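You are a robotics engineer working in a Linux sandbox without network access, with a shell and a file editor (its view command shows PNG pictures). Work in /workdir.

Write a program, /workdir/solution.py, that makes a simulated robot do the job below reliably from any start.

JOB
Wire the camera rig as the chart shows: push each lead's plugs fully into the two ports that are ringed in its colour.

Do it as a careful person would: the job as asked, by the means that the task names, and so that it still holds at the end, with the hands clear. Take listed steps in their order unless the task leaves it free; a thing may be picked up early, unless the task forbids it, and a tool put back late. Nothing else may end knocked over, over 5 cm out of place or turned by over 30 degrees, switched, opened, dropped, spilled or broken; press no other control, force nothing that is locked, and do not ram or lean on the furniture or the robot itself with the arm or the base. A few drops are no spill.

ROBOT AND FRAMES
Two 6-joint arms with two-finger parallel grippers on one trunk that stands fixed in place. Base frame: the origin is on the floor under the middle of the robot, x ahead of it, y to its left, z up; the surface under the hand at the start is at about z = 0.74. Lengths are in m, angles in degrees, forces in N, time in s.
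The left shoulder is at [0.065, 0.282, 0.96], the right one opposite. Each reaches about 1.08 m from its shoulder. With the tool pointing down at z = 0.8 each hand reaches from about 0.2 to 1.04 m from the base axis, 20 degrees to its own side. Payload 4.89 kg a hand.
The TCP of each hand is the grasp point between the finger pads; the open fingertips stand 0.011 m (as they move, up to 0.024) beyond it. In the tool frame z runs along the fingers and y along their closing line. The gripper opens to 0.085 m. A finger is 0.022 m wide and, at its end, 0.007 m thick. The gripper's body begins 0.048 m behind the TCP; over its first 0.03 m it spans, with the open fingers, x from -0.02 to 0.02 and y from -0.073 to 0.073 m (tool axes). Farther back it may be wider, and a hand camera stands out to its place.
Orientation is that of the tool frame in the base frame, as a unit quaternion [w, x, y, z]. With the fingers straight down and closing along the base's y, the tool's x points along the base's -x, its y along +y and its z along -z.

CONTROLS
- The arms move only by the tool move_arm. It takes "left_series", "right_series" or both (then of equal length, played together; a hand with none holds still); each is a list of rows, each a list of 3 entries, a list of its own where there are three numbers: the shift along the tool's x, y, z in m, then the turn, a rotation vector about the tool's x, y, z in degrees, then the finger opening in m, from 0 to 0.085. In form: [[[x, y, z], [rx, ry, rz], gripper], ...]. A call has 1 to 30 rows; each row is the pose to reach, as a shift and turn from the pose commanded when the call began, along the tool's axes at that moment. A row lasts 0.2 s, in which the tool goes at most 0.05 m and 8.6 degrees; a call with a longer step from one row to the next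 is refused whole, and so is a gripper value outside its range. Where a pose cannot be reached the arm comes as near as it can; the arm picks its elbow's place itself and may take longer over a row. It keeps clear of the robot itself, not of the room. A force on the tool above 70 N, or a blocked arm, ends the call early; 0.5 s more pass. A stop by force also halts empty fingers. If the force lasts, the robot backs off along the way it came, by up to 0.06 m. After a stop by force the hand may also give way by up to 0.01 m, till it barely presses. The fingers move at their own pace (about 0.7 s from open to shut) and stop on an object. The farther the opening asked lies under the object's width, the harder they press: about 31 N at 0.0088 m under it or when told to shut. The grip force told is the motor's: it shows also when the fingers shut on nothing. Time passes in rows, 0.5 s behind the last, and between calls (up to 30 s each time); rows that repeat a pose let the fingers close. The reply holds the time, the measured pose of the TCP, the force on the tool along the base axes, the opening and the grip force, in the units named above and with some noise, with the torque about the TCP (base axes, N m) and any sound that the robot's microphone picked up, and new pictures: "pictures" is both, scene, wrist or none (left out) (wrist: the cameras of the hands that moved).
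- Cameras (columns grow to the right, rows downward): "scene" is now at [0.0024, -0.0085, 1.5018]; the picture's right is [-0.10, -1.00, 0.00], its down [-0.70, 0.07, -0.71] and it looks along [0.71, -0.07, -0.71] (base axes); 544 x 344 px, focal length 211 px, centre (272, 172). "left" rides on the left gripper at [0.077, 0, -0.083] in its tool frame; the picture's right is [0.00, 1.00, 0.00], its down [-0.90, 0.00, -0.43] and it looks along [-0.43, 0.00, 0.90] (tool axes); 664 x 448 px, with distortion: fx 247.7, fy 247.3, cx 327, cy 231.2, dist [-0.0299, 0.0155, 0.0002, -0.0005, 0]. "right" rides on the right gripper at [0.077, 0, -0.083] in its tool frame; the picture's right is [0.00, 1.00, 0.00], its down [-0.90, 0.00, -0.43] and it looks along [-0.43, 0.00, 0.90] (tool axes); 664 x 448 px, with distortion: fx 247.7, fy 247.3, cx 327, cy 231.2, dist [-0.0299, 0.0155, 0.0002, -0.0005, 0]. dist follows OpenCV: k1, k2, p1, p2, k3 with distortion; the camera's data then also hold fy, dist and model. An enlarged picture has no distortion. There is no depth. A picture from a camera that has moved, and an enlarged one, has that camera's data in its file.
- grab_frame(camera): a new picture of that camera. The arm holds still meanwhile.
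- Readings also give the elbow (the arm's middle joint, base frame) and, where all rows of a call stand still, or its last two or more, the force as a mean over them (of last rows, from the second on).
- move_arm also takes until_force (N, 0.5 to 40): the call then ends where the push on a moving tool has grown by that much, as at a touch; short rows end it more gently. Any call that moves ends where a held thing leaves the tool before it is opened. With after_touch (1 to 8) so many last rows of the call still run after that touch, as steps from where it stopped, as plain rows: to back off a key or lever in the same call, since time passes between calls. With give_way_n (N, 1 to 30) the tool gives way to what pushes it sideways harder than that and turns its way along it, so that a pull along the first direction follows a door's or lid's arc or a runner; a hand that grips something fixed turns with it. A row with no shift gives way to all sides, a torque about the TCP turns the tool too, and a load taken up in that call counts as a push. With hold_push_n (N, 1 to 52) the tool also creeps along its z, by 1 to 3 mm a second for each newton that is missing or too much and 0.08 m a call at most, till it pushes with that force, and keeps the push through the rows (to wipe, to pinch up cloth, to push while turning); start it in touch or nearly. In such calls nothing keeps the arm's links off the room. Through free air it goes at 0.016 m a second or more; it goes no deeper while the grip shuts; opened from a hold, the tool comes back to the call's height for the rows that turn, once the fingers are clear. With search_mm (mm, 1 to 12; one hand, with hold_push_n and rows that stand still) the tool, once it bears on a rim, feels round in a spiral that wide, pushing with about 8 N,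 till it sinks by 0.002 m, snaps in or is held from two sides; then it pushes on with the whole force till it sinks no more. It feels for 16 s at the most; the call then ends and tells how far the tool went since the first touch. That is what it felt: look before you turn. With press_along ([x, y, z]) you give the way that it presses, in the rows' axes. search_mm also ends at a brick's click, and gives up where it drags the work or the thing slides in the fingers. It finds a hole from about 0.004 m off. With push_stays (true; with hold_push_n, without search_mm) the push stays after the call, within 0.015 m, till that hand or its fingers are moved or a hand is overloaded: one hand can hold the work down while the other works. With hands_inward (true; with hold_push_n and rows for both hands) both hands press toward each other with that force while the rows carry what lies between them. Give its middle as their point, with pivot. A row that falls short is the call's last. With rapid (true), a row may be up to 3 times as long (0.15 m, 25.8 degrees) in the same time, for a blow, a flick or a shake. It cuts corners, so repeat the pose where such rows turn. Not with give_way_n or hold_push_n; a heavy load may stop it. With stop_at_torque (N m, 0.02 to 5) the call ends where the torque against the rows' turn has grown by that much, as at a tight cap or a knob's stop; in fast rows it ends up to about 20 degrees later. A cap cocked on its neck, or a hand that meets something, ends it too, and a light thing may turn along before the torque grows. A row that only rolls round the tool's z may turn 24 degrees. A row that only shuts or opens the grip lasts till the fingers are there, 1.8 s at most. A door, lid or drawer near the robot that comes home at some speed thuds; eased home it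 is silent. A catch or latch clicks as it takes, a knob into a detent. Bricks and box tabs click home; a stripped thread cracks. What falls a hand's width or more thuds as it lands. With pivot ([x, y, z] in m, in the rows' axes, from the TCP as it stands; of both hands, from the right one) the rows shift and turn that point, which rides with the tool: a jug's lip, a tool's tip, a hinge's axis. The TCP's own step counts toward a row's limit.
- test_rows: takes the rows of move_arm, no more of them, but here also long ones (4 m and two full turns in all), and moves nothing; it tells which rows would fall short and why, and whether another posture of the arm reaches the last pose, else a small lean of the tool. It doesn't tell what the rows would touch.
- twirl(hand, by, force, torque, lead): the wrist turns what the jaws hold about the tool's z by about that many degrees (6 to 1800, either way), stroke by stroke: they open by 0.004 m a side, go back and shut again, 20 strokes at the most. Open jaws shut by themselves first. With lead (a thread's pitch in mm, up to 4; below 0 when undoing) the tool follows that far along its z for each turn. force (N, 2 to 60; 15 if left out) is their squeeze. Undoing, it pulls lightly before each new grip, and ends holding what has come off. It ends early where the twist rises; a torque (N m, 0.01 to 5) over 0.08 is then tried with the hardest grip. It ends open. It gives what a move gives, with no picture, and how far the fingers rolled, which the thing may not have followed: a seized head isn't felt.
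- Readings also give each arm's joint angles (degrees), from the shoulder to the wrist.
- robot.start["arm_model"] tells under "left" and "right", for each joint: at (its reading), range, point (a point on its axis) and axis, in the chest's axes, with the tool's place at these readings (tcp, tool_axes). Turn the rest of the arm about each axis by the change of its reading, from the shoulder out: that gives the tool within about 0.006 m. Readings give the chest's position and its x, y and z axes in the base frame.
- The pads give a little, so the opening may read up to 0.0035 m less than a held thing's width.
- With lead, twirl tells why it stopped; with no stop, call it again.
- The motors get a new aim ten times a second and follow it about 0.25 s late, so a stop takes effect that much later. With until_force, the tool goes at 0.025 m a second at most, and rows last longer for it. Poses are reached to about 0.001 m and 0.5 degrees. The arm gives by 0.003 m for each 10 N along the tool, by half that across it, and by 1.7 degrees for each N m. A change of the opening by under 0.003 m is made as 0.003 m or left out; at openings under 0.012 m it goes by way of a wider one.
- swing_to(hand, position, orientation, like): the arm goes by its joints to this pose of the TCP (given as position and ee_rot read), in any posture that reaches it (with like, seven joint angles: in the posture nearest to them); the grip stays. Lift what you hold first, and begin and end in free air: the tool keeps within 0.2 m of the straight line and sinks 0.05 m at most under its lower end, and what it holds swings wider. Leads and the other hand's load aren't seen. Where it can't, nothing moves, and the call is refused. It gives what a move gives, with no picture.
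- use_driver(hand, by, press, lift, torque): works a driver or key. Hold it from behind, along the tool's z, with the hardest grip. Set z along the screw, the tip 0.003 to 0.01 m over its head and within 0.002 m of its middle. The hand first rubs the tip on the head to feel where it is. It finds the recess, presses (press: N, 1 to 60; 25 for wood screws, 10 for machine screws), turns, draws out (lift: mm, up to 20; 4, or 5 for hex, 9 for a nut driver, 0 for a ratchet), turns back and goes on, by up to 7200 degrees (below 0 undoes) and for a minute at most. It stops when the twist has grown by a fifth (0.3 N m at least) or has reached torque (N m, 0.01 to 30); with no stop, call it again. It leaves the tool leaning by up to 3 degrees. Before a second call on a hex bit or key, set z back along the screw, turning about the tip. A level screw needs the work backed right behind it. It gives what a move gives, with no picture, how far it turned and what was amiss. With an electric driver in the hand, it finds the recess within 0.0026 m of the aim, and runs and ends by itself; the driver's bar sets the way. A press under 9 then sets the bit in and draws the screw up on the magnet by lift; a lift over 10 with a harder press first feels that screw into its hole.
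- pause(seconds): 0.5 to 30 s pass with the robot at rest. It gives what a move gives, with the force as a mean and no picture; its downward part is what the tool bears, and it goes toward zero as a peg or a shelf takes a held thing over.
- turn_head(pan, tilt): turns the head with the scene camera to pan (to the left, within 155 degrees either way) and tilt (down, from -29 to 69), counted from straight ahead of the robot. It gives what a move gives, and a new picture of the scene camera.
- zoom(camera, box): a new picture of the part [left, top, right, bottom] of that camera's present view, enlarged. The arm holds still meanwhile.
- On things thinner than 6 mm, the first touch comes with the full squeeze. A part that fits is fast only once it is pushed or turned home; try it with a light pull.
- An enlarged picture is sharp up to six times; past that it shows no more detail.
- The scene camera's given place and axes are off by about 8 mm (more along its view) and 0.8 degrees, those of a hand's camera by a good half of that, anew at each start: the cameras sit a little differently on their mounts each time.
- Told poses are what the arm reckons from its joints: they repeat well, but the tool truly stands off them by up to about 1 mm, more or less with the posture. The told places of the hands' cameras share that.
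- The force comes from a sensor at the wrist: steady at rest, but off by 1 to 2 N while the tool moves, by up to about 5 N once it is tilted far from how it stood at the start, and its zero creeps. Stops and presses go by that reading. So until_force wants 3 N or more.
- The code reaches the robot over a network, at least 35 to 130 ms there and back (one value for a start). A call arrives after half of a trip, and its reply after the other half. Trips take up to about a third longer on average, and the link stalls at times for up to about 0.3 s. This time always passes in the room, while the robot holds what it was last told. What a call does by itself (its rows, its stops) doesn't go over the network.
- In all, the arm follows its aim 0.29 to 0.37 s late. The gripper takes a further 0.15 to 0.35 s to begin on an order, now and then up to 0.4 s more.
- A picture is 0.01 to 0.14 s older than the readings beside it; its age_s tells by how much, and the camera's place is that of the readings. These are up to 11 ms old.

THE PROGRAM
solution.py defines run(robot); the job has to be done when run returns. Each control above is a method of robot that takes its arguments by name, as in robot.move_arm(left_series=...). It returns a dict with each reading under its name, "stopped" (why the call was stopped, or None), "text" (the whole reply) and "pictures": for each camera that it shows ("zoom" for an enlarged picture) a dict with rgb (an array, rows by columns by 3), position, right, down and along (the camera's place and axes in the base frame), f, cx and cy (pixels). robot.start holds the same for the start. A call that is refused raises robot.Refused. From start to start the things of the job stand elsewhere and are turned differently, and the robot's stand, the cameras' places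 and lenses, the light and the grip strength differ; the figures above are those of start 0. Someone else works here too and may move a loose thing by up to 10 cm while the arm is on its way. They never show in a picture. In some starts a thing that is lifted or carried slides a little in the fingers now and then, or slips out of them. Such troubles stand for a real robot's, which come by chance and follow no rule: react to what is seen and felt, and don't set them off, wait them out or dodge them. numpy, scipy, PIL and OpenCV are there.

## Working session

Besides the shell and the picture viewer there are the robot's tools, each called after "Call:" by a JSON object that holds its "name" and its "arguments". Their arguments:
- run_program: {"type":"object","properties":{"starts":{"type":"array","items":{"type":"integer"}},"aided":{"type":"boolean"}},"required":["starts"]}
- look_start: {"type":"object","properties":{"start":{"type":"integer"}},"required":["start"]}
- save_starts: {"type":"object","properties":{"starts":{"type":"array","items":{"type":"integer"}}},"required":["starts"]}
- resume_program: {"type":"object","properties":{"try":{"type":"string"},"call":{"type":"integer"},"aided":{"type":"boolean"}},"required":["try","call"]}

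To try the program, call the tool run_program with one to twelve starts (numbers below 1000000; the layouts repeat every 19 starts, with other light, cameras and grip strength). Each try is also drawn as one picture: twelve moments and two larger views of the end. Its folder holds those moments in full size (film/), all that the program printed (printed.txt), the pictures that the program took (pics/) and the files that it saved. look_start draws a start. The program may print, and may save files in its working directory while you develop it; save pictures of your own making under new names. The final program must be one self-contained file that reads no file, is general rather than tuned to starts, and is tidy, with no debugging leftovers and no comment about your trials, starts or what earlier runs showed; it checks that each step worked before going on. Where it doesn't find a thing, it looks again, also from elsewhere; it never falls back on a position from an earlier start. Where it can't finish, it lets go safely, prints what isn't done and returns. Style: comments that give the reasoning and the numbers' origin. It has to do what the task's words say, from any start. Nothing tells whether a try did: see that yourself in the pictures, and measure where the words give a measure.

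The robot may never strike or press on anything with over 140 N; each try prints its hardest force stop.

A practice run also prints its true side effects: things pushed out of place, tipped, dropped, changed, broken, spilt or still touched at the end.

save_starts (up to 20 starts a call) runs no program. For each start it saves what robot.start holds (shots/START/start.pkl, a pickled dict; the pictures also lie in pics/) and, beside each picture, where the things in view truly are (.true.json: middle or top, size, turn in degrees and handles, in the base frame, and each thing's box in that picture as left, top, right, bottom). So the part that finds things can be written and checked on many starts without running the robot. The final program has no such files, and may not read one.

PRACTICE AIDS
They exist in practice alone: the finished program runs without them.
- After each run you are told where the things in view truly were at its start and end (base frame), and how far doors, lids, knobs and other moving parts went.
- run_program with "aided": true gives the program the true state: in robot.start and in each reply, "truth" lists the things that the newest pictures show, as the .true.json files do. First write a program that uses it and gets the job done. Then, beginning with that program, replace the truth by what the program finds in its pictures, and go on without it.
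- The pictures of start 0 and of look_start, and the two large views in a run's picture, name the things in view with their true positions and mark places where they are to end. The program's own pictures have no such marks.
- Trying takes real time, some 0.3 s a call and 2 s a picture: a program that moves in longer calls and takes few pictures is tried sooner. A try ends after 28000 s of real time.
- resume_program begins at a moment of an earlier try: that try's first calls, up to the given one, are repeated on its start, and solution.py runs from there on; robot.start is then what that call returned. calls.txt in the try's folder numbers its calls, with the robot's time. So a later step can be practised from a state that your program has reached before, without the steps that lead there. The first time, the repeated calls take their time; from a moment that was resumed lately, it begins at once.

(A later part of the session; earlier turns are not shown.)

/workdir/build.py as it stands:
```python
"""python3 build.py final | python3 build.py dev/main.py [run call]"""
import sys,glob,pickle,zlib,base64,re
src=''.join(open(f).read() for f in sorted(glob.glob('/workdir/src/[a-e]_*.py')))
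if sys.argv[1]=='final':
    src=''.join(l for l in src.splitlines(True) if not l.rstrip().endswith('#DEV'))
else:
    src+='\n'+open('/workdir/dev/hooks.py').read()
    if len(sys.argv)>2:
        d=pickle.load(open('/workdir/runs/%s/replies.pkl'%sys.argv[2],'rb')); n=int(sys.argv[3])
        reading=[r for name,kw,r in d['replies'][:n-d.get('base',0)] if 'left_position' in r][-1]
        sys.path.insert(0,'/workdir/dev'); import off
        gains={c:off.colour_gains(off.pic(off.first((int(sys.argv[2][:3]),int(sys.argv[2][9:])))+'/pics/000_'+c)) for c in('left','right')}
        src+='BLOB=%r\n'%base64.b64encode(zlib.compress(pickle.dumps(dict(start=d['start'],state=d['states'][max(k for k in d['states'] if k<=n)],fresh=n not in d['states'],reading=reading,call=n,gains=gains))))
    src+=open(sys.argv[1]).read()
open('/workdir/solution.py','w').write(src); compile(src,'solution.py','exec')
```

Call:
{"name": "resume_program", "arguments": {"try": "060_start2093", "call": 459}}

```text
start 2093: the program ran to its end; ended at 850 s after 73 calls; force stops 0; side effects: none; picture: runs/061_start2093/film.png
truly, at the start (base frame, m): blue lead middle [0.808, 0.427, 0.746]; blue plug middle [0.691, 0.449, 0.75], turned -91.0 degrees; blue plug middle [0.691, 0.409, 0.75], turned -91.0 degrees; yellow lead middle [0.807, 0.345, 0.746]; yellow plug middle [0.688, 0.367, 0.75], turned -91.0 degrees; yellow plug middle [0.687, 0.327, 0.75], turned -91.0 degrees; purple lead middle [0.806, 0.263, 0.746]; purple plug middle [0.689, 0.285, 0.75], turned -91.0 degrees; purple plug middle [0.688, 0.245, 0.75], turned -91.0 degrees; red lead middle [0.802, -0.252, 0.746]; red plug middle [0.686, -0.224, 0.75], turned -94.0 degrees; red plug middle [0.684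, -0.264, 0.75], turned -94.0 degrees; orange lead middle [0.797, -0.333, 0.746]; orange plug middle [0.679, -0.306, 0.75], turned -94.0 degrees; orange plug middle [0.676, -0.346, 0.75], turned -94.0 degrees; green lead middle [0.791, -0.416, 0.746]
truly, at the end (base frame, m): blue lead middle [0.826, 0.191, 0.829]; blue plug middle [0.754, 0.111, 0.795], turned -89.0 degrees; blue plug middle [0.868, 0.138, 0.807], turned -88.0 degrees; yellow lead middle [0.813, 0.114, 0.853]; yellow plug middle [0.755, 0.023, 0.792], turned -158.0 degrees; yellow plug middle [0.869, 0.094, 0.804], turned -87.0 degrees; purple lead middle [0.795, 0.036, 0.861]; purple plug middle [0.755, -0.065, 0.794], turned -157.0 degrees; purple plug middle [0.869, 0.034, 0.812], turned -89.0 degrees; red lead middle [0.861, -0.117, 0.853]; red plug middle [0.869, -0.03, 0.8], turned -91.0 degrees; red plug middle [0.756, -0.109, 0.794], turned -22.0 degrees; orange lead middle [0.811, -0.116, 0.832]; orange plug middle [0.87, -0.09, 0.804], turned -93.0 degrees; orange plug middle [0.755, -0.021, 0.792], turned -33.0 degrees; green lead middle [0.776, -0.06, 0.819]
ALL HOME
```

```bash
cd /workdir && grep -n "push left\|call \|DONE\|SETBACK\|standing" runs/061_start2093/log.txt | cut -c1-200
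```

```text
9: 719.2 #469 standing ('green', 'hub') out 0.0 share 3.15 of 4
10: 719.2 #469 standing ('purple', 'hub') out -0.2 share 3.52 of 4
11: 719.2 #469 standing ('yellow', 'hub') out -0.1 share 3.56 of 4
12: 719.2 #469 standing ('orange', 'hub') out 0.0 share 3.14 of 4
13: 719.2 #469 standing ('yellow', 'device') out -0.1 share 2.82 of 4
14: 719.2 #469 standing ('green', 'device') out 1.4 share 2.29 of 4
15: 719.2 #469 standing ('purple', 'device') out -0.2 share 2.53 of 4
16: 719.2 #469 standing ('red', 'hub') out -0.2 share 2.64 of 4
17: 719.2 #469 standing ('blue', 'hub') out -0.0 share 3.32 of 4
18: 719.2 #469 standing ('orange', 'device') out -0.2 share 2.64 of 4
19: 719.2 #469 standing ('blue', 'device') out -0.2 share 2.39 of 4
20: 719.2 #469 standing ('red', 'device') out 0.1 share 2.71 of 4
29: 743.3 #479 standing ('green', 'device') out 1.4 share 4.15 of 8
38: 760.8 #489 standing ('green', 'device') out 1.4 share 2.43 of 4
47: 781.1 #499 standing ('green', 'device') out 1.4 share 4.24 of 8
48: 789.8 #502   push left 2.7 off [0.21 0.02] F [0. 0. 0.] turn 0.29 
49: 791.1 #503   push left 2.5 off [ 0.25 -0.03] F [-0.8 -0.7  6.4] turn 0.12 
50: 792.5 #504   push left 1.7 off [0.07 0.  ] F [ 1.  -0.6 10.3] turn 0.52 
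51: 793.8 #505   push left 1.3 off [ 0.14 -0.2 ] F [-0.9  0.  17.1] turn 0.49 
52: 795.1 #506   push left 0.9 off [ 0.98 -0.23] F [-0.1 -1.7 22. ] turn 0.30 
53: 796.7 #507    call right 3 stopped in row 3 (right hand): the held thing left the tool; the comma [] F [1.9 1.4 3.6] gap 0.0167
54: 796.7 #507   push left -2.8 off [ 0.71 -0.92] F [ 1.  -0.4  0.3] turn 0.36 
55: 802.0 #511 DONE ('green', 'device')
64: 819.2 #521 standing ('green', 'hub') out 0.1 share 3.34 of 4
65: 819.2 #521 standing ('purple', 'hub') out -0.3 share 3.54 of 4
66: 819.2 #521 standing ('yellow', 'hub') out -0.1 share 3.76 of 4
67: 819.2 #521 standing ('orange', 'hub') out -0.0 share 3.29 of 4
68: 819.2 #521 standing ('yellow', 'device') out -0.4 share 2.83 of 4
69: 819.2 #521 standing ('green', 'device') out -0.1 share 2.36 of 4
70: 819.2 #521 standing ('purple', 'device') out -0.3 share 2.49 of 4
71: 819.2 #521 standing ('red', 'hub') out -0.2 share 2.67 of 4
72: 819.2 #521 standing ('blue', 'hub') out -0.2 share 3.51 of 4
73: 819.2 #521 standing ('orange', 'device') out 0.2 share 2.49 of 4
74: 819.2 #521 standing ('blue', 'device') out -0.2 share 2.66 of 4
75: 819.2 #521 standing ('red', 'device') out 0.3 share 2.67 of 4
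84: 841.6 #531 standing ('green', 'hub') out 0.1 share 3.09 of 4
85: 841.6 #531 standing ('purple', 'hub') out -0.3 share 3.45 of 4
86: 841.6 #531 standing ('yellow', 'hub') out -0.1 share 3.60 of 4
87: 841.6 #531 standing ('orange', 'hub') out -0.0 share 2.97 of 4
88: 841.6 #531 standing ('yellow', 'device') out -0.3 share 2.76 of 4
89: 841.6 #531 standing ('green', 'device') out -0.0 share 2.39 of 4
90: 841.6 #531 standing ('purple', 'device') out -0.3 share 2.31 of 4
91: 841.6 #531 standing ('red', 'hub') out -0.3 share 2.63 of 4
92: 841.6 #531 standing ('blue', 'hub') out -0.1 share 3.19 of 4
93: 841.6 #531 standing ('orange', 'device') out 0.1 share 2.66 of 4
94: 841.6 #531 standing ('blue', 'device') out -0.0 share 2.46 of 4
95: 841.6 #531 standing ('red', 'device') out 0.2 share 2.62 of 4
```

```bash
cd /workdir && python3 build.py final && wc solution.py && sed -n 1,420p solution.py
```

```text
 1796 12134 95279 solution.py
"""Wire the camera rig: each lead goes into the two ports that are ringed in its colour.

The plugs lie flat and the ports face up, so a plug is taken by a corner of the pads with the
tool leaning about 45 degrees one way, and pushed in with the tool leaning as much the other way.
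Such a grip lets the plug swivel under a side load of 2 to 3 N. That rules out feeling for the
hole, so the plug is aimed by sight: the holding hand's camera and the idle hand's camera, a
quarter turn apart, both see the plug and the rings, and so tell where the one is over the other.

The back row (the devices) is wired first and the front row (the hub) last, because the hand
reaches over the hub to get at the devices.

Lengths are in m, angles in degrees, forces in N.
"""
import itertools

import cv2
import numpy as np
from scipy.optimize import least_squares
from scipy.spatial.transform import Rotation
from scipy.stats import theilslopes

# The teal mat's red, green and blue in a picture without a colour cast. It serves as a grey card.
MAT_COLOUR = np.array([0.708, 1.0, 0.946])

# Hue range and least saturation of each colour. With the cast taken out, the hues lie at about 5,
# 23, 46, 128, 222 and 276; glare takes orange up to 32 and yellow up to 60. The beige trays
# (saturation 0.25) and the mat (hue 171) set the limits for yellow and for green.
COLOURS = {
    "red": (-14, 13, 0.48),
    "orange": (14, 35, 0.50),
    "yellow": (37, 66, 0.48),
    "green": (95, 149, 0.33),
    "blue": (207, 243, 0.40),
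    "purple": (252, 310, 0.30),
}
MAT = (150, 200, 0.15)

# The plugs, as measured in enlarged pictures: width and thickness of the body (equal where it is
# round), width and length of the metal tip. Behind the body a boot tapers to the cord.
PLUGS = {
    "blue": (0.016, 0.012, 0.012, 0.009),
    "green": (0.016, 0.012, 0.012, 0.009),
    "yellow": (0.012, 0.012, 0.0035, 0.014),
    "orange": (0.012, 0.012, 0.0035, 0.014),
    "purple": (0.012, 0.012, 0.0055, 0.010),
    "red": (0.012, 0.012, 0.0055, 0.010),
}
BODY = 0.027
BOOT = 0.010

# The rig, as measured in pictures, in its own frame: origin amid the hub's rings, x toward the
# devices, y along the hub. The ports themselves are measured anew at each start.
RING_RADIUS = 0.015
HUB_HEIGHT = 0.0405                                        # of the hub's top over the table
RIG_BOXES = np.array([
    [[-0.041, -0.164, -0.05], [0.142, 0.164, -0.028]],     # plate
    [[-0.031, -0.132, -0.05], [0.019, 0.132, 0.0]],        # hub
    [[0.084, -0.158, -0.05], [0.132, 0.158, 0.012]],       # devices
    [[0.076, 0.005, -0.05], [0.132, 0.058, 0.018]],        # lamp
    [[0.064, 0.098, -0.05], [0.132, 0.130, 0.008]],        # lenses
    [[0.064, -0.130, -0.05], [0.132, -0.098, 0.008]],
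])
CHART_FOOT = 0.165      # the chart stands no nearer than this behind the hub's rings,
CHART_LEAN = 0.33       # leans back by this much for each m of height
CHART_HEIGHT = 0.27     # and is this high

# The far corner of a nearly shut pad in the tool frame (half a finger's width, and the 0.024 m
# that the tips stand beyond the TCP), and how far behind the body's face the pads take a plug:
# from 0.016 m on, the pads' other corner stays off the port's face.
PAD_X, PAD_Z = 0.011, 0.0235
GRIP_BACK = 0.019
FULLY_OPEN = 0.085

RIM_HEIGHT = 0.012      # of the trays' rims over the table, as measured; their floors lie at 0.004
TABLE_GUESS = 0.74      # from the task; serves only until the rings are measured
UP = np.array([0.0, 0.0, 1.0])
TOOL_DOWN = np.diag([-1.0, 1.0, -1.0])


class Setback(Exception):
    """A step did not work; the message says what was seen or felt."""


# ---------------------------------------------------------------- geometry

def unit(v):
    return v / np.linalg.norm(v, axis=-1, keepdims=True)


def turn(axis, degrees):
    return cv2.Rodrigues(np.asarray(axis, float) * np.radians(degrees))[0]


def heading(v):
    return np.degrees(np.arctan2(v[1], v[0]))


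def tool_axes(yaw, lean):
    """The tool pointing down, leant toward +x by `lean`, then turned about the vertical."""
    return turn(UP, yaw) @ turn([0, 1, 0], -lean) @ TOOL_DOWN


class Pose:
    """A rigid placement: position p and axes R (as columns)."""

    def __init__(self, p=(0.0, 0.0, 0.0), R=np.eye(3)):
        self.p, self.R = np.array(p, float), np.array(R, float)

    @staticmethod
    def of(step):
        """From a shift and a rotation vector in radians."""
        return Pose(step[:3], cv2.Rodrigues(np.array(step[3:6], float))[0])

    def __matmul__(self, other):
        return Pose(self.p + self.R @ other.p, self.R @ other.R)

    def inverse(self):
        return Pose(-self.R.T @ self.p, self.R.T)

    def place(self, points):
        return np.asarray(points) @ self.R.T + self.p

    def local(self, points):
        return (np.asarray(points) - self.p) @ self.R

    def shifted(self, shift):
        return Pose(self.p + shift, self.R)

    def step_to(self, other):
        """The shift and rotation vector, in this pose's axes, that lead to the other pose."""
        return np.r_[self.local(other.p), Rotation.from_matrix(self.R.T @ other.R).as_rotvec()]

    def gap_to(self, other):
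        """Distance and angle to the other pose."""
        step = self.step_to(other)
        return np.linalg.norm(step[:3]), np.degrees(np.linalg.norm(step[3:]))

    def toward(self, other, share):
        return self @ Pose.of(self.step_to(other) * share)


def box_distance(points, low, high):
    """Signed distance of points from a box that lies along the axes."""
    beyond = np.maximum(low - points, points - high)
    return np.linalg.norm(np.maximum(beyond, 0), axis=-1) + np.minimum(beyond.max(-1), 0)


def circle(radius, count):
    angles = np.arange(count) * 2 * np.pi / count
    return radius * np.c_[np.cos(angles), np.sin(angles), np.zeros(count)]


def around(point, reach):
    """The corners of a box that reaches so far from a point."""
    return point + reach * np.array(list(itertools.product((-1, 1), repeat=3)))


# ---------------------------------------------------------------- pictures

def sample(image, uv):
    """Bilinear values of a picture at an array of pixels; zero outside it."""
    flat = np.clip(uv.reshape(-1, 2), -9, 9999).astype(np.float32)
    padded = np.zeros((len(flat) // 1024 * 1024 + 1024, 2), np.float32)     # remap wants a 2D map
    padded[:len(flat)] = flat
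    values = cv2.remap(image, padded.reshape(-1, 1024, 2), None, cv2.INTER_LINEAR)
    return values.reshape(-1, *image.shape[2:])[:len(flat)].reshape(uv.shape[:-1] + image.shape[2:])


def camera_pose(picture):
    axes = np.stack([picture["right"], picture["down"], picture["along"]], 1)
    return Pose(picture["position"], Rotation.from_matrix(axes).as_matrix())


def colour_gains(picture):
    """The gains that take out a camera's colour cast, from a picture of the table.

    Whatever the cast, the mat is the least red of the large things, and fills over an eighth.
    """
    pixels = cv2.blur(picture["rgb"].astype(np.float32), (5, 5)).reshape(-1, 3)
    pixels = pixels[pixels.min(1) > 40]
    tints = pixels / pixels[:, 1:2]
    rough = np.median(tints[tints[:, 0] < np.percentile(tints[:, 0], 12)], 0)
    mat = np.median(tints[np.linalg.norm(tints / rough - 1, axis=1) < 0.08], 0)
    return (MAT_COLOUR / mat).astype(np.float32)


class View:
    """A picture without distortion, and where it was taken from."""

    def __init__(self, picture, camera, gains, mount_error):
        self.camera = camera
        self.rgb = picture["rgb"].astype(np.float32) / 255
        true = np.where(self.rgb > 0.99, 1, np.minimum(self.rgb * gains, 1))    # burnt out stays so
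        self.hsv = cv2.cvtColor(cv2.GaussianBlur(true, (0, 0), 0.6), cv2.COLOR_RGB2HSV)
        self.told = camera_pose(picture)
        self.pose = self.told @ mount_error
        self.f = picture["f"]
        self.centre = np.array([picture["cx"], picture["cy"]]) - 0.5    # to pixel indices
        self.size = np.array(self.rgb.shape[1::-1])
        self.masks = {}

    def project(self, points, pose=None):
        seen = (pose or self.pose).local(points)
        return seen[..., :2] / np.maximum(seen[..., 2:], 1e-3) * self.f + self.centre

    def rays(self, uv):
        flat = (np.asarray(uv) - self.centre) / self.f
        return unit(np.concatenate([flat, np.ones_like(flat[..., :1])], -1) @ self.pose.R.T)

    def at_height(self, uv, z):
        rays = self.rays(uv)
        return self.pose.p + rays * (z - self.pose.p[2]) / np.minimum(rays[..., 2:], -1e-3)

    def pixels_per_m(self, point):
        return self.f / self.pose.local(point)[2]

    def shows(self, uv, margin=0):
        return np.all((uv > margin) & (uv < self.size - 1 - margin), -1)

    def mask(self, colour, pale=False):
        """Where the picture has the colour; with `pale`, down to a saturation of 0.2."""
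        if (colour, pale) not in self.masks:
            low, high, saturation = COLOURS.get(colour, MAT)
            hue, sat, value = np.moveaxis(self.hsv, -1, 0)
            # Black parts have a random hue, so some absolute colourfulness is asked for too; less of
            # the mat, which is dull in a shadow.
            colourful = sat * value > (0.06 if colour in COLOURS else 0.025)
            vivid = colourful & (sat > (0.2 if pale else saturation))
            fits = vivid & ((hue - low) % 360 <= high - low)
            self.masks[colour, pale] = fits.astype(np.float32)
        return self.masks[colour, pale]

    def without(self, image, solids):
        """The image with zeros where it shows the solids, each given by its corners."""
        image = image.copy()
        for points in solids:
            if self.pose.local(points)[:, 2].min() > 0.02:
                hull = cv2.convexHull(np.round(self.project(points)).astype(np.int32))
                cv2.fillConvexPoly(image, hull, 0)
        return image

    def from_above(self, image, middle, reach, cell):
        """The image laid on the level plane through `middle`, and the place of each cell."""
        steps = np.arange(-reach, reach, cell)
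        grid = middle + np.stack(np.meshgrid(steps, steps, [0.0], indexing="ij"), -1)[:, :, 0]
        return sample(image, self.project(grid)), grid

    def edges(self, mask, uv, normals, reach):
        """Where the mask's colour ends along each outward normal, within `reach` pixels of uv."""
        steps = np.arange(-np.ceil(reach) - 3, np.ceil(reach) + 3.1, 0.5)
        inside = sample(mask, uv[:, None] + steps[:, None] * normals[:, None])
        sums = np.cumsum(inside, 1)
        drop = (2 * sums[:, 6:-6] - sums[:, :-12] - sums[:, 12:]) / 6      # 3 px before - after
        best = np.argmax(drop - 0.2 * np.abs(steps[6:-6]) / reach, 1)
        rough = uv + (steps[6:-6][best] + 0.25)[:, None] * normals
        # The mask's border depends on its thresholds. The true edge lies where the blur has mixed
        # the colours of both sides equally; the sum of the inner colour's shares finds that place.
        across = np.arange(-3.5, 3.6, 0.5)
        profile = sample(self.rgb, rough[:, None] + across[:, None] * normals[:, None])
        inner, outer = profile[:, :2].mean(1), profile[:, -2:].mean(1)
        contrast = np.maximum(np.sum((inner - outer) ** 2, 1), 1e-6)
        share = np.einsum("nkc,nc->nk", profile - outer[:, None], inner - outer) / contrast[:, None]
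        offset = np.clip(share, 0, 1).sum(1) * 0.5 - 3.75
        found = (drop[np.arange(len(uv)), best] > 0.7) & self.shows(rough, 4)
        return rough + offset[:, None] * normals, found


# ---------------------------------------------------------------- the rig

def ring_blobs(view, z):
    """Colour and middle of each blob that would be a round ring if it lay at height z."""
    blobs = []
    for colour in COLOURS:
        mask = cv2.morphologyEx(view.mask(colour).astype(np.uint8), cv2.MORPH_CLOSE, np.ones((3, 3)))
        for contour in cv2.findContours(mask, cv2.RETR_EXTERNAL, cv2.CHAIN_APPROX_NONE)[0]:
            if len(contour) < 16:
                continue
            flat = view.at_height(contour[:, 0], z)[:, :2].astype(np.float32)
            middle, sides, _ = cv2.minAreaRect(flat)
            filled = cv2.contourArea(flat) > 0.6 * sides[0] * sides[1]      # a disc fills 0.79
            if filled and 1.35 * RING_RADIUS < min(sides) and max(sides) < 2.8 * RING_RADIUS:
                blobs.append((colour, np.array([*middle, z])))
    return blobs


def ring_rows(blobs):
    """The hub's and the devices' rings among the blobs, by (colour, row), or None.

    Of each colour the hub's ring is the nearest to the robot and the device's the next: the
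    chart's dots lie behind both. Both rows have to come out straight.
    """
    if not blobs:
        return None
    middle = np.median([point for _, point in blobs], 0)
    rings = {}
    for colour in COLOURS:
        points = [p for c, p in blobs if c == colour and np.linalg.norm(p - middle) < 0.25]
        if len(points) < 2:
            return None
        rings[colour, "hub"], rings[colour, "device"] = sorted(points, key=lambda p: p[0])[:2]
    for row in ("hub", "device"):
        points = np.array([rings[colour, row][:2] for colour in COLOURS])
        if np.linalg.svd(points - points.mean(0))[1][1] > 0.03:
            return None
    return rings


def ring_likeness(view, colour, guess, reach):
    """How much each place within `reach` of `guess` looks like a ring's middle, and those places."""
    radii = np.hypot(*np.mgrid[-19:20, -19:20]) * 0.001
    inside = (radii > 0.008) & (radii < RING_RADIUS - 0.0005)      # the port itself is dark
    outside = (radii > RING_RADIUS + 0.001) & (radii < 0.019)
    flat, grid = view.from_above(view.mask(colour), guess, reach + 0.019, 0.001)
    scores = cv2.filter2D(flat, -1, inside / inside.sum() - outside / outside.sum())
    return scores[19:-19, 19:-19], grid[19:-19, 19:-19]


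def ring_middle(view, colour, guess, reach):
    """The pixel at the middle of the ring within `reach` of `guess`; None if it does not show."""
    scores, grid = ring_likeness(view, colour, guess, reach)
    if scores.max() < 0.3:
        return None
    middle = grid[np.unravel_index(scores.argmax(), scores.shape)]
    pixel, scale = view.project(middle), view.pixels_per_m(middle)
    rim = view.project(middle + circle(RING_RADIUS, 40)) - pixel
    along = unit(np.roll(rim, -1, 0) - np.roll(rim, 1, 0))
    normals = along[:, ::-1] * [1, -1]
    normals *= np.sign(np.sum(normals * rim))
    seen, found = view.edges(view.mask(colour), pixel + rim, normals, max(2, 0.0025 * scale))
    # Shift and size are fitted to the rim; what plugs and cords hide of it is weighed out. The
    # size has to be free, since blur and colour cast swell or shrink a ring by about 1 %.
    terms = np.c_[normals, np.sum(normals * rim, 1)][found]
    offsets = np.sum(normals * (seen - pixel - rim), 1)[found]
    noise, step = max(0.25, 0.00012 * scale), np.zeros(3)
    for slack in (8, 4, 2, 1, 1, 1):
        weights = 1 / (1 + ((offsets - terms @ step) / (noise * slack)) ** 2)
        step = np.linalg.solve((terms.T * weights) @ terms + np.diag([1e-6, 1e-6, (noise / 0.01) ** 2]),
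                               (terms.T * weights) @ offsets)
    return pixel + step[:2] if np.sum(np.abs(offsets - terms @ step) < 2 * noise) >= 22 else None


class Rig:
    """Where the rig stands, where its ports are on it, and in which of them a plug may stand."""

    # Told tool poses are off by a few tenths of a mm with the posture, so each view is allowed a
    # nudge of its own. The cameras' mounting errors are those that the task names.
    NUDGE = np.r_[[0.0004] * 3, np.radians([0.05] * 3)]
    MOUNT = np.r_[[0.005] * 3, np.radians([0.6] * 3)]
    SIGHT = 0.0001      # how well a ring's middle is seen

    def __init__(self, rings):
        self.plugged = set()
        self.set_rings(rings)

    def set_rings(self, rings):
        hub = np.array([rings[colour, "hub"] for colour in COLOURS])
        along = np.linalg.svd(hub[:, :2] - hub[:, :2].mean(0))[2][0]
        self.pose = Pose(hub.mean(0), turn(UP, heading(along * np.sign(along[1])) - 90))
        self.ports = {key: self.pose.local(point) for key, point in rings.items()}

    def port(self, key):
        return self.pose.place(self.ports[key])

    def home(self, key, yaw=0):
        """The pose of a plug that is home in the port, turned by `yaw` about its axis."""
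        return Pose(self.port(key), self.pose.R @ turn(UP, yaw) @ TOOL_DOWN)

    def rings(self):
        return self.pose.place(list(self.ports.values()))

    def table(self):
        return self.pose.p[2] - HUB_HEIGHT

    def sightings(self, view, reach):
        """The numbers of the rings that a view shows, their pixels, and a pixel's weight."""
        rings = self.rings()
        pixels = [ring_middle(view, key[0], ring, reach) if view.shows(view.project(ring)) else None
                  for key, ring in zip(self.ports, rings)]
        numbers = np.array([n for n, pixel in enumerate(pixels) if pixel is not None], int)
        weights = view.pose.local(rings[numbers])[:, 2:] / (view.f * self.SIGHT)
        return numbers, np.reshape([pixels[n] for n in numbers], (-1, 2)), weights

    @staticmethod
    def adjust(views, sightings, unpack, count):
        """Fit `count` unknowns of spread 1, which `unpack` turns into rings and camera poses."""
        def misfit(x, shares):
            rings, poses = unpack(x)
            errors = np.concatenate([
                (view.project(rings[numbers], pose) - pixels) * weights
                for view, pose, (numbers, pixels, weights) in zip(views, poses, sightings)])
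            return np.r_[x, (errors * shares).ravel()]

        x, shares = np.zeros(count), 0.1
        for slack in (10, 3, 3):            # false sightings lose their weight from round to round
            x = least_squares(misfit, x, args=(shares,), method="lm").x
            errors = np.linalg.norm(misfit(x, 1)[count:].reshape(-1, 2), axis=1)
            shares = 1 / np.sqrt(1 + (errors[:, None] / slack) ** 2)
        return x, errors < 4

    def calibrate(self, views):
        """Fit the rings and each camera's mounting error to views from several sides."""
        cameras = sorted({view.camera for view in views})
        for reach in (0.04, 0.005):
            sightings = [self.sightings(view, reach) for view in views]
            start = self.rings()
            first_nudge = start.size + 6 * len(cameras)

            def mounts(x):
                return dict(zip(cameras, x[start.size:first_nudge].reshape(-1, 6) * self.MOUNT))

            def unpack(x):
                mount, nudges = mounts(x), x[first_nudge:].reshape(-1, 6) * self.NUDGE
                return start + x[:start.size].reshape(-1, 3) * 0.03, [
                    view.told @ Pose.of(mount[view.camera] + nudge) for view, nudge in zip(views, nudges)]

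            x, good = self.adjust(views, sightings, unpack, first_nudge + 6 * len(views))
            rings, poses = unpack(x)
            self.set_rings(dict(zip(self.ports, rings)))
            for view, pose in zip(views, poses):
                view.pose = pose
```

```bash
cd /workdir && sed -n 421,790p solution.py
```

```text
        counts = np.bincount(np.concatenate([s[0] for s in sightings])[good], minlength=len(self.ports))
        if counts.min() < 3 or good.mean() < 0.85 or np.abs(x[first_nudge:]).max() > 4.5:
            raise Setback("the views of the rings do not agree")
        return {camera: Pose.of(mount) for camera, mount in mounts(x).items()}

    def register(self, views):
        """Fit the rig's place, and a nudge for each view, to the rings. True if they fit."""
        sightings = [self.sightings(view, 0.015) for view in views]
        local = np.array(list(self.ports.values()))
        if len({number for numbers, _, _ in sightings for number in numbers}) < 2:
            return False

        def stand(x):
            return self.pose @ Pose.of([x[0] * 0.01, x[1] * 0.01, 0, 0, 0, x[2] * 0.05])

        def unpack(x):
            nudges = x[3:].reshape(-1, 6) * self.NUDGE
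            return stand(x).place(local), [v.pose @ Pose.of(nudge) for v, nudge in zip(views, nudges)]

        x, good = self.adjust(views, sightings, unpack, 3 + 6 * len(views))
        if good.sum() < 2 or good.mean() < 0.6 or np.abs(x[3:]).max() > 5:
            return False
        for view, pose in zip(views, unpack(x)[1]):
            view.pose = pose
        self.pose = stand(x)
        return True

    def find(self, view):
        """Find the rig, though it be 0.15 m off and turned by 40 degrees. True if it shows.

        Each shift and turn is tried, for the one at which the most rings look like rings.
        """
        rings, before, most = self.rings(), self.pose, 0
        likeness = [ring_likeness(view, key[0], ring, 0.3)[0] for key, ring in zip(self.ports, rings)]
        for angle in range(-40, 41):
            turned = Pose(before.p, turn(UP, angle) @ before.R)
            corners = np.round((turned.place(before.local(rings)) - rings + 0.15) * 1000).astype(int)
            total = sum(scores[i:i + 300, j:j + 300] for scores, (i, j, _) in zip(likeness, corners))
            if total.max() > most:
                cell = np.unravel_index(total.argmax(), total.shape)
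                self.pose, most = turned.shifted([*np.divide(cell, 1000) - 0.15, 0]), total.max()
        if most > 2.5 and self.register([view]):
            return True
        self.pose = before
        return False


# ---------------------------------------------------------------- the plugs

class Plug:
    """The shape of a colour's plugs.

    In a plug's frame the origin is the middle of the face that meets the port, z runs along
    the tip and y across the wider side.
    """

    def __init__(self, colour):
        self.colour = colour
        self.width, self.thickness, tip_width, self.tip = PLUGS[colour]
        self.flat = self.width > self.thickness
        if self.flat:                       # a box whose edges are rounded by 1.5 mm
            size = np.array([self.thickness, self.width, BODY])
            ball = unit(np.array([d for d in itertools.product((-1, 0, 1), repeat=3) if any(d)]))
            body = (around(-UP * BODY / 2, size / 2 - 0.0015)[:, None] + ball * 0.0015).reshape(-1, 3)
            tip = around(UP * self.tip / 2, np.array([0.0045, tip_width, self.tip]) / 2)
        else:
            body = np.r_[circle(self.width / 2, 32), circle(self.width / 2, 32) - BODY * UP]
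            tip = np.r_[circle(tip_width / 2, 12), circle(tip_width / 2, 12) + self.tip * UP]
        boot = np.r_[circle(0.004, 16) - BODY * UP, circle(0.00275, 16) - (BODY + BOOT) * UP]
        self.parts = [body, boot, tip]
        # A flat pattern (along, across) for the rough search: what is coloured, and what is not.
        side = self.width / 2 + (0.0035 if self.flat else 0.0025)
        self.coloured = np.array(
            [(s, t) for s in np.linspace(-0.002, 0.002 - BODY, 6) for t in (-0.004, 0, 0.004)]
            + [(-BODY - s, 0) for s in (0.002, 0.004, 0.006, 0.008, 0.010, 0.012)])
        self.plain = np.array(
            [(s, t) for s in np.linspace(-0.002, 0.002 - BODY, 6) for t in (-side, side)]
            + [(s, t) for s in (0.004, 0.007) for t in (-0.004, 0, 0.004)]
            + [(-BODY - s, t) for s in (0.005, 0.008) for t in (-0.006, 0.006)])

    @staticmethod
    def frame(face, axis, across):
        across = unit(across - axis * (across @ axis))
        return Pose(face, np.c_[np.cross(across, axis), across, axis])

    def mask(self, view):
        """Where a view has this colour. A flat face may mirror a lamp, and is then pale all over."""
        return view.mask(self.colour, pale=self.flat)

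    def likeness(self, views, faces, axes, hand=None):
        """For each guess, how well the pattern fits the colour: 1 at best, 0 for no likeness."""
        total = 0
        for view in views:
            sides = unit(np.cross(axes, faces - view.pose.p))
            shares = []
            for pattern in (self.coloured, self.plain):
                points = (faces[:, None] + pattern[:, :1] * axes[:, None]
                          + pattern[:, 1:] * sides[:, None])
                values = sample(self.mask(view), view.project(points))
                free = ~hand.hides(view, points) if hand else np.ones(values.shape)
                shares.append((values * free).sum(1) / np.maximum(free.sum(1), len(pattern) / 2))
            total = total + shares[0] - shares[1]
        return total / len(views)

    def search(self, views, middles, axes, hand=None, fixed=np.zeros(3)):
        """The best of the guesses at the body's middle and axis, improved by random steps that
        have no part along `fixed`. Gives the face's middle and the axis."""
        dice = np.random.default_rng(0)
        for spread in (1.0, 0.7, 0.45, 0.3, 0.15, 0):
            scores = self.likeness(views, middles + axes * BODY / 2, axes, hand)
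            kept = np.repeat(np.argsort(-scores)[:30], 30)
            steps = dice.normal(size=(2, len(kept), 3)) * spread
            steps -= (steps @ fixed)[..., None] * fixed
            steps[:, ::30] = 0
            middles, axes = middles[kept] + steps[0] * 0.002, unit(axes[kept] + steps[1] * 0.15)
        return middles[0] + axes[0] * BODY / 2, axes[0]

    def outline(self, view, pose, hand, floor):
        """Points of the body's and the boot's silhouette that should show, and their normals."""
        corners = [view.project(pose.place(part)).astype(np.float32) for part in self.parts]
        hulls = [cv2.convexHull(uv, returnPoints=False)[:, 0] for uv in corners]
        scale = view.pixels_per_m(pose.p)
        points, normals = [], []
        for number in (0, 1):
            ring = np.r_[hulls[number], hulls[number][:1]]
            uv, solid = corners[number][ring], self.parts[number][ring]
            run = np.r_[0, np.cumsum(np.linalg.norm(np.diff(uv, axis=0), axis=1))]
            stops = np.arange(0, run[-1], 0.001 * scale)
            on_part = np.stack([np.interp(stops, run, column) for column in solid.T], 1)
            pixels = view.project(pose.place(on_part))
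            ahead, behind = unit(np.roll(pixels, -1, 0) - pixels), unit(pixels - np.roll(pixels, 1, 0))
            outward = unit(ahead + behind)[:, ::-1] * [1, -1]
            outward *= np.sign(np.sum(outward * (pixels - pixels.mean(0))))
            # Corners are blurred, the cord leaves the boot's end, and the parts cover each other.
            keep = (np.sum(ahead * behind, 1) > 0.8) & (on_part[:, 2] > 0.001 - BODY - BOOT)
            for other in [1 - number] + [2] * int(pose.local(view.pose.p)[2] > 0):
                hull = corners[other][hulls[other]]
                keep &= [cv2.pointPolygonTest(hull, tuple(p), True) < -0.0006 * scale for p in pixels]
            keep &= view.shows(pixels, 4) & (pose.place(on_part)[:, 2] > floor)
            if hand and view.camera == hand.side:       # its sides are lost among the pads
                keep &= (on_part[:, 2] > -0.002) & (np.abs(outward[:, 0]) < 0.5)
            elif hand:
                keep &= ~hand.hides(view, pose.place(on_part))
            points.append(on_part[keep])
            normals.append(outward[keep])
        return np.concatenate(points), np.concatenate(normals)

    def fit(self, views, pose, freedom, hand=None, slack=0.0, floor=0.0):
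        """Fit the pose to the edges in the views; also gives the share of each outline that fits.

        The rows of `freedom` are the steps that the pose may take, each of a likely size. The
        first view may be off against the others by about `slack`. Edges under the height `floor`
        are left out.
        """
        slacks = np.r_[slack * views[0].pixels_per_m(pose.p), np.zeros(len(views) - 1)]
        shift = np.zeros(2)
        for reach in (0.003, 0.0018, 0.001, 0.0007):
            marks, counts = [], []
            for view, off in zip(views, slacks):
                points, normals = self.outline(view, pose, hand, floor)
                scale = view.pixels_per_m(pose.p)
                seen, found = view.edges(self.mask(view), view.project(pose.place(points)) + off * shift,
                                         normals, max(2, reach * scale))
                marks.append((points[found], seen[found], normals[found] / (scale * 0.0002)))
                counts.append(len(points))
            if sum(len(points) for points, _, _ in marks) < 6:
                return pose, np.zeros(len(views))

            def errors(x):
                moved = pose @ Pose.of(x[2:] @ freedom)
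                return np.concatenate([
                    np.sum((view.project(moved.place(points)) + off * x[:2] - seen) * normals, 1)
                    for view, off, (points, seen, normals) in zip(views, slacks, marks)])

            def misfit(x):                  # Cauchy's loss, so that false edges count for little
                size = max(1, reach / 0.0008)
                scaled = errors(x) / size
                return np.r_[x[:2] * 2, x[2:], size * np.sign(scaled) * np.sqrt(np.log1p(scaled ** 2))]

            x = least_squares(misfit, np.r_[shift, np.zeros(len(freedom))], max_nfev=15).x
            good = np.abs(errors(x)) < 2
            pose, shift = pose @ Pose.of(x[2:] @ freedom), x[:2]
        good = np.split(good, np.cumsum([len(points) for points, _, _ in marks])[:-1])
        return pose, np.array([g.sum() for g in good]) / np.maximum(counts, 25)

    def fit_held(self, views, hand, held):
        """The pose of the plug between the pads, where it was last known to be `held`.

        The first view is the holding hand's own. The plug may have slid and swivelled, but only
        in the pads' plane, and that shows in the other views, which are from the side.
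        """
        closing = hand.tool.R[:, 1]
        tool = hand.tool.shifted(hand.middle(views[0]) * closing)
        dice, count = np.random.default_rng(0), 4000
        spread = dice.choice([0.15, 0.4, 1], (count, 1)) * [1, 0, 1]
        middles = held.place(-UP * BODY / 2) * [1, 0, 1] + dice.normal(size=(count, 3)) * spread * 0.008
        axes = unit(held.R[:, 2] + dice.normal(size=(count, 3)) * spread * 0.6)
        found = self.search(views, tool.place(middles), axes @ tool.R.T, hand, closing)
        fits = []                           # a cord in front can mislead the search, hence two starts
        for face, axis in (found, (tool.place(held.p * [1, 0, 1]), tool.R @ held.R[:, 2])):
            pose = self.frame(face, axis, closing if abs(held.R[1, 1]) > 0.7 else np.cross(closing, axis))
            across = closing @ pose.R
            freedom = np.array([[*np.cross(across, UP) * 0.004, 0, 0, 0], [*UP * 0.004, 0, 0, 0],
                                [0, 0, 0, *across * 0.15]])
            fits.append(self.fit(views, pose, freedom, hand))
        pose, shares = max(fits, key=lambda fit: fit[1].sum())
        return pose, shares[1:].sum()

    def fit_lying(self, views, middle, table):
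        """The pose of a loose plug that the first view shows in the direction of `middle`."""
        dice, count = np.random.default_rng(0), 12000
        # Most lie level on the table or a tray; some lie higher, or lean on something.
        raised = dice.random(count) < 0.5
        heights = table + np.where(raised, dice.uniform(0.006, 0.06, count), 0.009)
        ray = middle - views[0].pose.p
        middles = views[0].pose.p + np.outer((heights - views[0].pose.p[2]) / ray[2], ray)
        middles[:, :2] += dice.normal(size=(count, 2)) * 0.003
        yaws = dice.uniform(0, 2 * np.pi, count)
        axes = unit(np.c_[np.cos(yaws), np.sin(yaws), raised * dice.normal(size=count) * 0.6])
        face, axis = self.search(views, middles, axes)
        level = self.frame(face, axis, np.cross(UP, axis))
        rolls = (0, 90, 45, 135) if self.flat else (0,)
        freedom = np.diag([0.004] * 3 + [0.15, 0.15, 0.3])[:6 if self.flat else 5]
        slack = 0.0007 * (len(views) > 1)           # two postures of the arm agree to about that
        fits = [self.fit(views, level @ Pose(R=turn(UP, roll)), freedom, slack=slack) for roll in rolls]
        pose, shares = max(fits, key=lambda fit: fit[1].sum())
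        return pose, shares.min()

    def fit_standing(self, views, home):
        """How far a plug stands out of its port, and how many outlines' worth of edges say so."""
        views = [view for view in views if view.shows(view.project(home.p + UP * BODY), 20)]
        if not views:
            return 0, 0
        freedom = np.diag([0.0001, 0.0001, 0.002, 0.003, 0.003, 0.01])
        # The body's lower end is left out: the ring's edge, of the same colour, would be taken for it.
        fits = [self.fit(views, home.shifted(UP * out), freedom, floor=home.p[2] + out + 0.003)
                for out in np.arange(0, self.tip, 0.003)]
        pose, shares = max(fits, key=lambda fit: fit[1].sum())
        # Blur swells a plug: one that is home is seen 0.4 mm out, a flat one 0.9 mm.
        return pose.p[2] - home.p[2] - (0.0009 if self.flat else 0.0004), shares.sum()

    def blobs(self, view, middle, reach, hidden):
        """Middles of the blobs near `middle` that are as thick as a body, the likeliest first.

        What lies behind the `hidden` solids is left out.
        """
        flat, grid = view.from_above(view.without(self.mask(view), hidden), middle, reach, 0.001)
        disc = cv2.getStructuringElement(cv2.MORPH_ELLIPSE, (8, 8))      # a cord is 4 mm thick
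        thick = cv2.morphologyEx((flat > 0.5).astype(np.uint8), cv2.MORPH_OPEN, disc)
        count, labels = cv2.connectedComponents(thick)
        body_area, blobs = self.width * BODY * 1e6, []
        for label in range(1, count):
            cells = grid[labels == label]
            if 0.25 * body_area < len(cells) < 3.5 * body_area:
                blobs.append((abs(np.log(len(cells) / body_area)), cells.mean(0)))
        return [point for _, point in sorted(blobs, key=lambda blob: blob[0])]


class Fingers:
    """Two fingers as they stand: where their own camera sees them, and what they hide."""

    def __init__(self, side, tool, gap):
        self.side, self.tool, self.gap = side, tool, gap

    def middle(self, view):
        """How far along the closing line their own camera sees their plane of symmetry.

        The plug's own edges do not serve for this, because the pads mirror its colour.
        """
        step, half = 0.00005, round((self.gap / 2 + 0.009) / 0.00005)
        across = np.arange(-half - 40, half + 41) * step
        points = [[(PAD_X, y, z) for y in across] for z in np.arange(0.004, 0.021, 0.0005)]
        strip = cv2.GaussianBlur(sample(view.rgb, view.project(self.tool.place(points))), (0, 0), 3)
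        edges = np.sqrt(np.linalg.norm(np.gradient(strip, axis=1), axis=2)).mean(0)
        windows = [edges[n:n + 2 * half + 1] for n in range(81)]
        return (np.argmax([np.corrcoef(window, window[::-1])[0, 1] for window in windows]) - 40) * step

    def hides(self, view, points):
        if view.camera == self.side:        # a hand's own camera looks along the gap
            return np.zeros(points.shape[:-1], bool)
        eye, points = self.tool.local(view.pose.p), self.tool.local(points)
        hidden = np.zeros(points.shape[:-1], bool)
        # Through both faces of the nearer finger: its corners are rounded by 3 mm, and 1.2 mm
        # more are left for the blur.
        core = np.array([PAD_X, PAD_Z]) - 0.003
        for depth in (0.0, 0.007):
            y = np.sign(eye[1]) * (self.gap / 2 + depth)
            met = points + (eye - points) * ((y - points[..., 1:2]) / (eye[1] - points[..., 1:2]))
            hidden |= box_distance(met[..., ::2], [-core[0], -1], core) < 0.0042
        return hidden


# ---------------------------------------------------------------- arms and room

class Arm:
    """Reach and bulk of one arm, elbow up and wrist as at the start, from the robot's model."""

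    def __init__(self, side, reading):
        model = reading["arm_model"][side]
        points = np.array(model["point"]) + reading["chest position"]
        across, roll = np.array(model["axis"])[[1, 6]]
        wrist = points[6] + roll * ((points[5] - points[6]) @ roll)
        self.base = points[0]
        self.upper = np.linalg.norm(np.cross(points[3] - points[1], across))
        self.fore = np.linalg.norm(np.cross(points[4] - points[3], across))
        self.offset = (wrist - self.base) @ across
        self.link = np.linalg.norm(wrist - points[5])
        self.hand = np.linalg.norm(np.add(model["tcp"], reading["chest position"]) - wrist)
        # A nearly straight arm follows badly, so the elbow keeps a bend of 18 degrees.
        self.span = abs(self.upper + self.fore * np.exp(1j * np.radians(18)))

    def balls(self, tool, gap):
        """Balls (x, y, z, radius) that fill hand, wrist and forearm; None if out of reach."""
        wrist = tool.p - self.hand * tool.R[:, 2]
        out = wrist - self.base
        azimuth = np.arctan2(out[1], out[0]) - np.arcsin(self.offset / max(np.hypot(*out[:2]), 0.2))
        ahead = np.array([np.cos(azimuth), np.sin(azimuth), 0])
        across = np.array([-ahead[1], ahead[0], 0])
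        link = np.cross(tool.R[:, 2], across)
        # The wrist keeps 20 degrees off its dead centre, and the last joint as far off its stop.
        if np.linalg.norm(link) < 0.34 or unit(link) @ tool.R[:, 0] > 0.9:
            return None
        knuckle = wrist - self.link * unit(link)
        end = knuckle - self.offset * across
        span = np.linalg.norm(end - self.base)
        if not 0.25 < span < self.span:
            return None
        rise = (np.arctan2(end[2] - self.base[2], (end - self.base) @ ahead)
                + np.arccos((self.upper ** 2 + span ** 2 - self.fore ** 2) / (2 * self.upper * span)))
        elbow = self.base + self.upper * (np.cos(rise) * ahead + np.sin(rise) * UP)
        joints = [wrist + 0.02 * unit(link), knuckle, (knuckle + end) / 2, end,
                  *(end + share * (elbow - end) for share in (0.2, 0.4, 0.6))]
        # The gripper, as the task gives it and as the other hand's camera shows it.
        half, tip = gap / 2, PAD_Z - 0.0125 * (gap / FULLY_OPEN) ** 2
        pad = [[edge * (PAD_X - size), half + size, tip - up, size]
               for edge in (-1, 1) for up, size in ((0.004, 0.004), (0.015, 0.005), (0.027, 0.0065))]
        finger = np.array([*pad, [0, half + 0.012, tip - 0.045, 0.016],
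                           [0, half / 2 + 0.030, -0.045, 0.020], [0, 0.052, -0.065, 0.021]])
        body = [[0, 0, -0.075, 0.030], [0, 0, -0.125, 0.042], [0, 0, -0.18, 0.045]]
        camera = [[0.08, 0, -0.098, 0.018], [0.05, 0, -0.115, 0.014]]
        block = [[-0.041, y, z, 0.016] for y in (-0.006, 0.006) for z in (-0.098, -0.113)]   # opposite it
        gripper = np.r_[finger, finger * [1, -1, 1, 1], body, camera, block]
        return np.r_[np.c_[tool.place(gripper[:, :3]), gripper[:, 3]],
                     np.c_[joints, np.full(len(joints), 0.052)]]


class Room:
    """What the arms have to keep off: table, rig, standing plugs, chart and walls."""

    def __init__(self, rig):
        self.rig = rig
        self.frame = rig.pose           # chart and table stay where they are if the rig is moved
        self.sides = {}                 # by hand: a point of the table's side edge, and its normal

    def see_side(self, view, side):
        """Find the table's edge on that side, and take it for a wall unless the floor shows there."""
        sign = 1 if side == "left" else -1
        along, out = np.arange(-0.15, 0.12, 0.01), np.arange(0.3, 1.0, 0.004)
        cells = np.stack(np.meshgrid(along, sign * out, [-HUB_HEIGHT], indexing="ij"), -1)[:, :, 0]
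        pixels = view.project(self.frame.place(cells))
        mat, light = sample(view.mask("mat"), pixels) > 0.5, sample(view.hsv, pixels)[..., 2]
        mat = cv2.morphologyEx(mat.astype(np.uint8), cv2.MORPH_OPEN, np.ones((1, 5)))
        ends = np.array([(x, out[row > 0][-1]) for x, row in zip(along, mat) if row.any()])
        if len(ends) >= 8:
            slope, end = theilslopes(ends[:, 1], ends[:, 0])[:2]
            normal = unit(np.array([-np.clip(slope, -0.15, 0.15), sign, 0]))
            beyond = light[(out > end + 0.04) & view.shows(pixels)]
            # The floor is darker than the mat, and a wall lighter.
            if len(beyond) < 20 or np.median(beyond) > 0.9 * np.median(light[mat > 0]):
                self.sides[side] = self.frame.place([0, sign * end, 0]), self.frame.R @ normal
```

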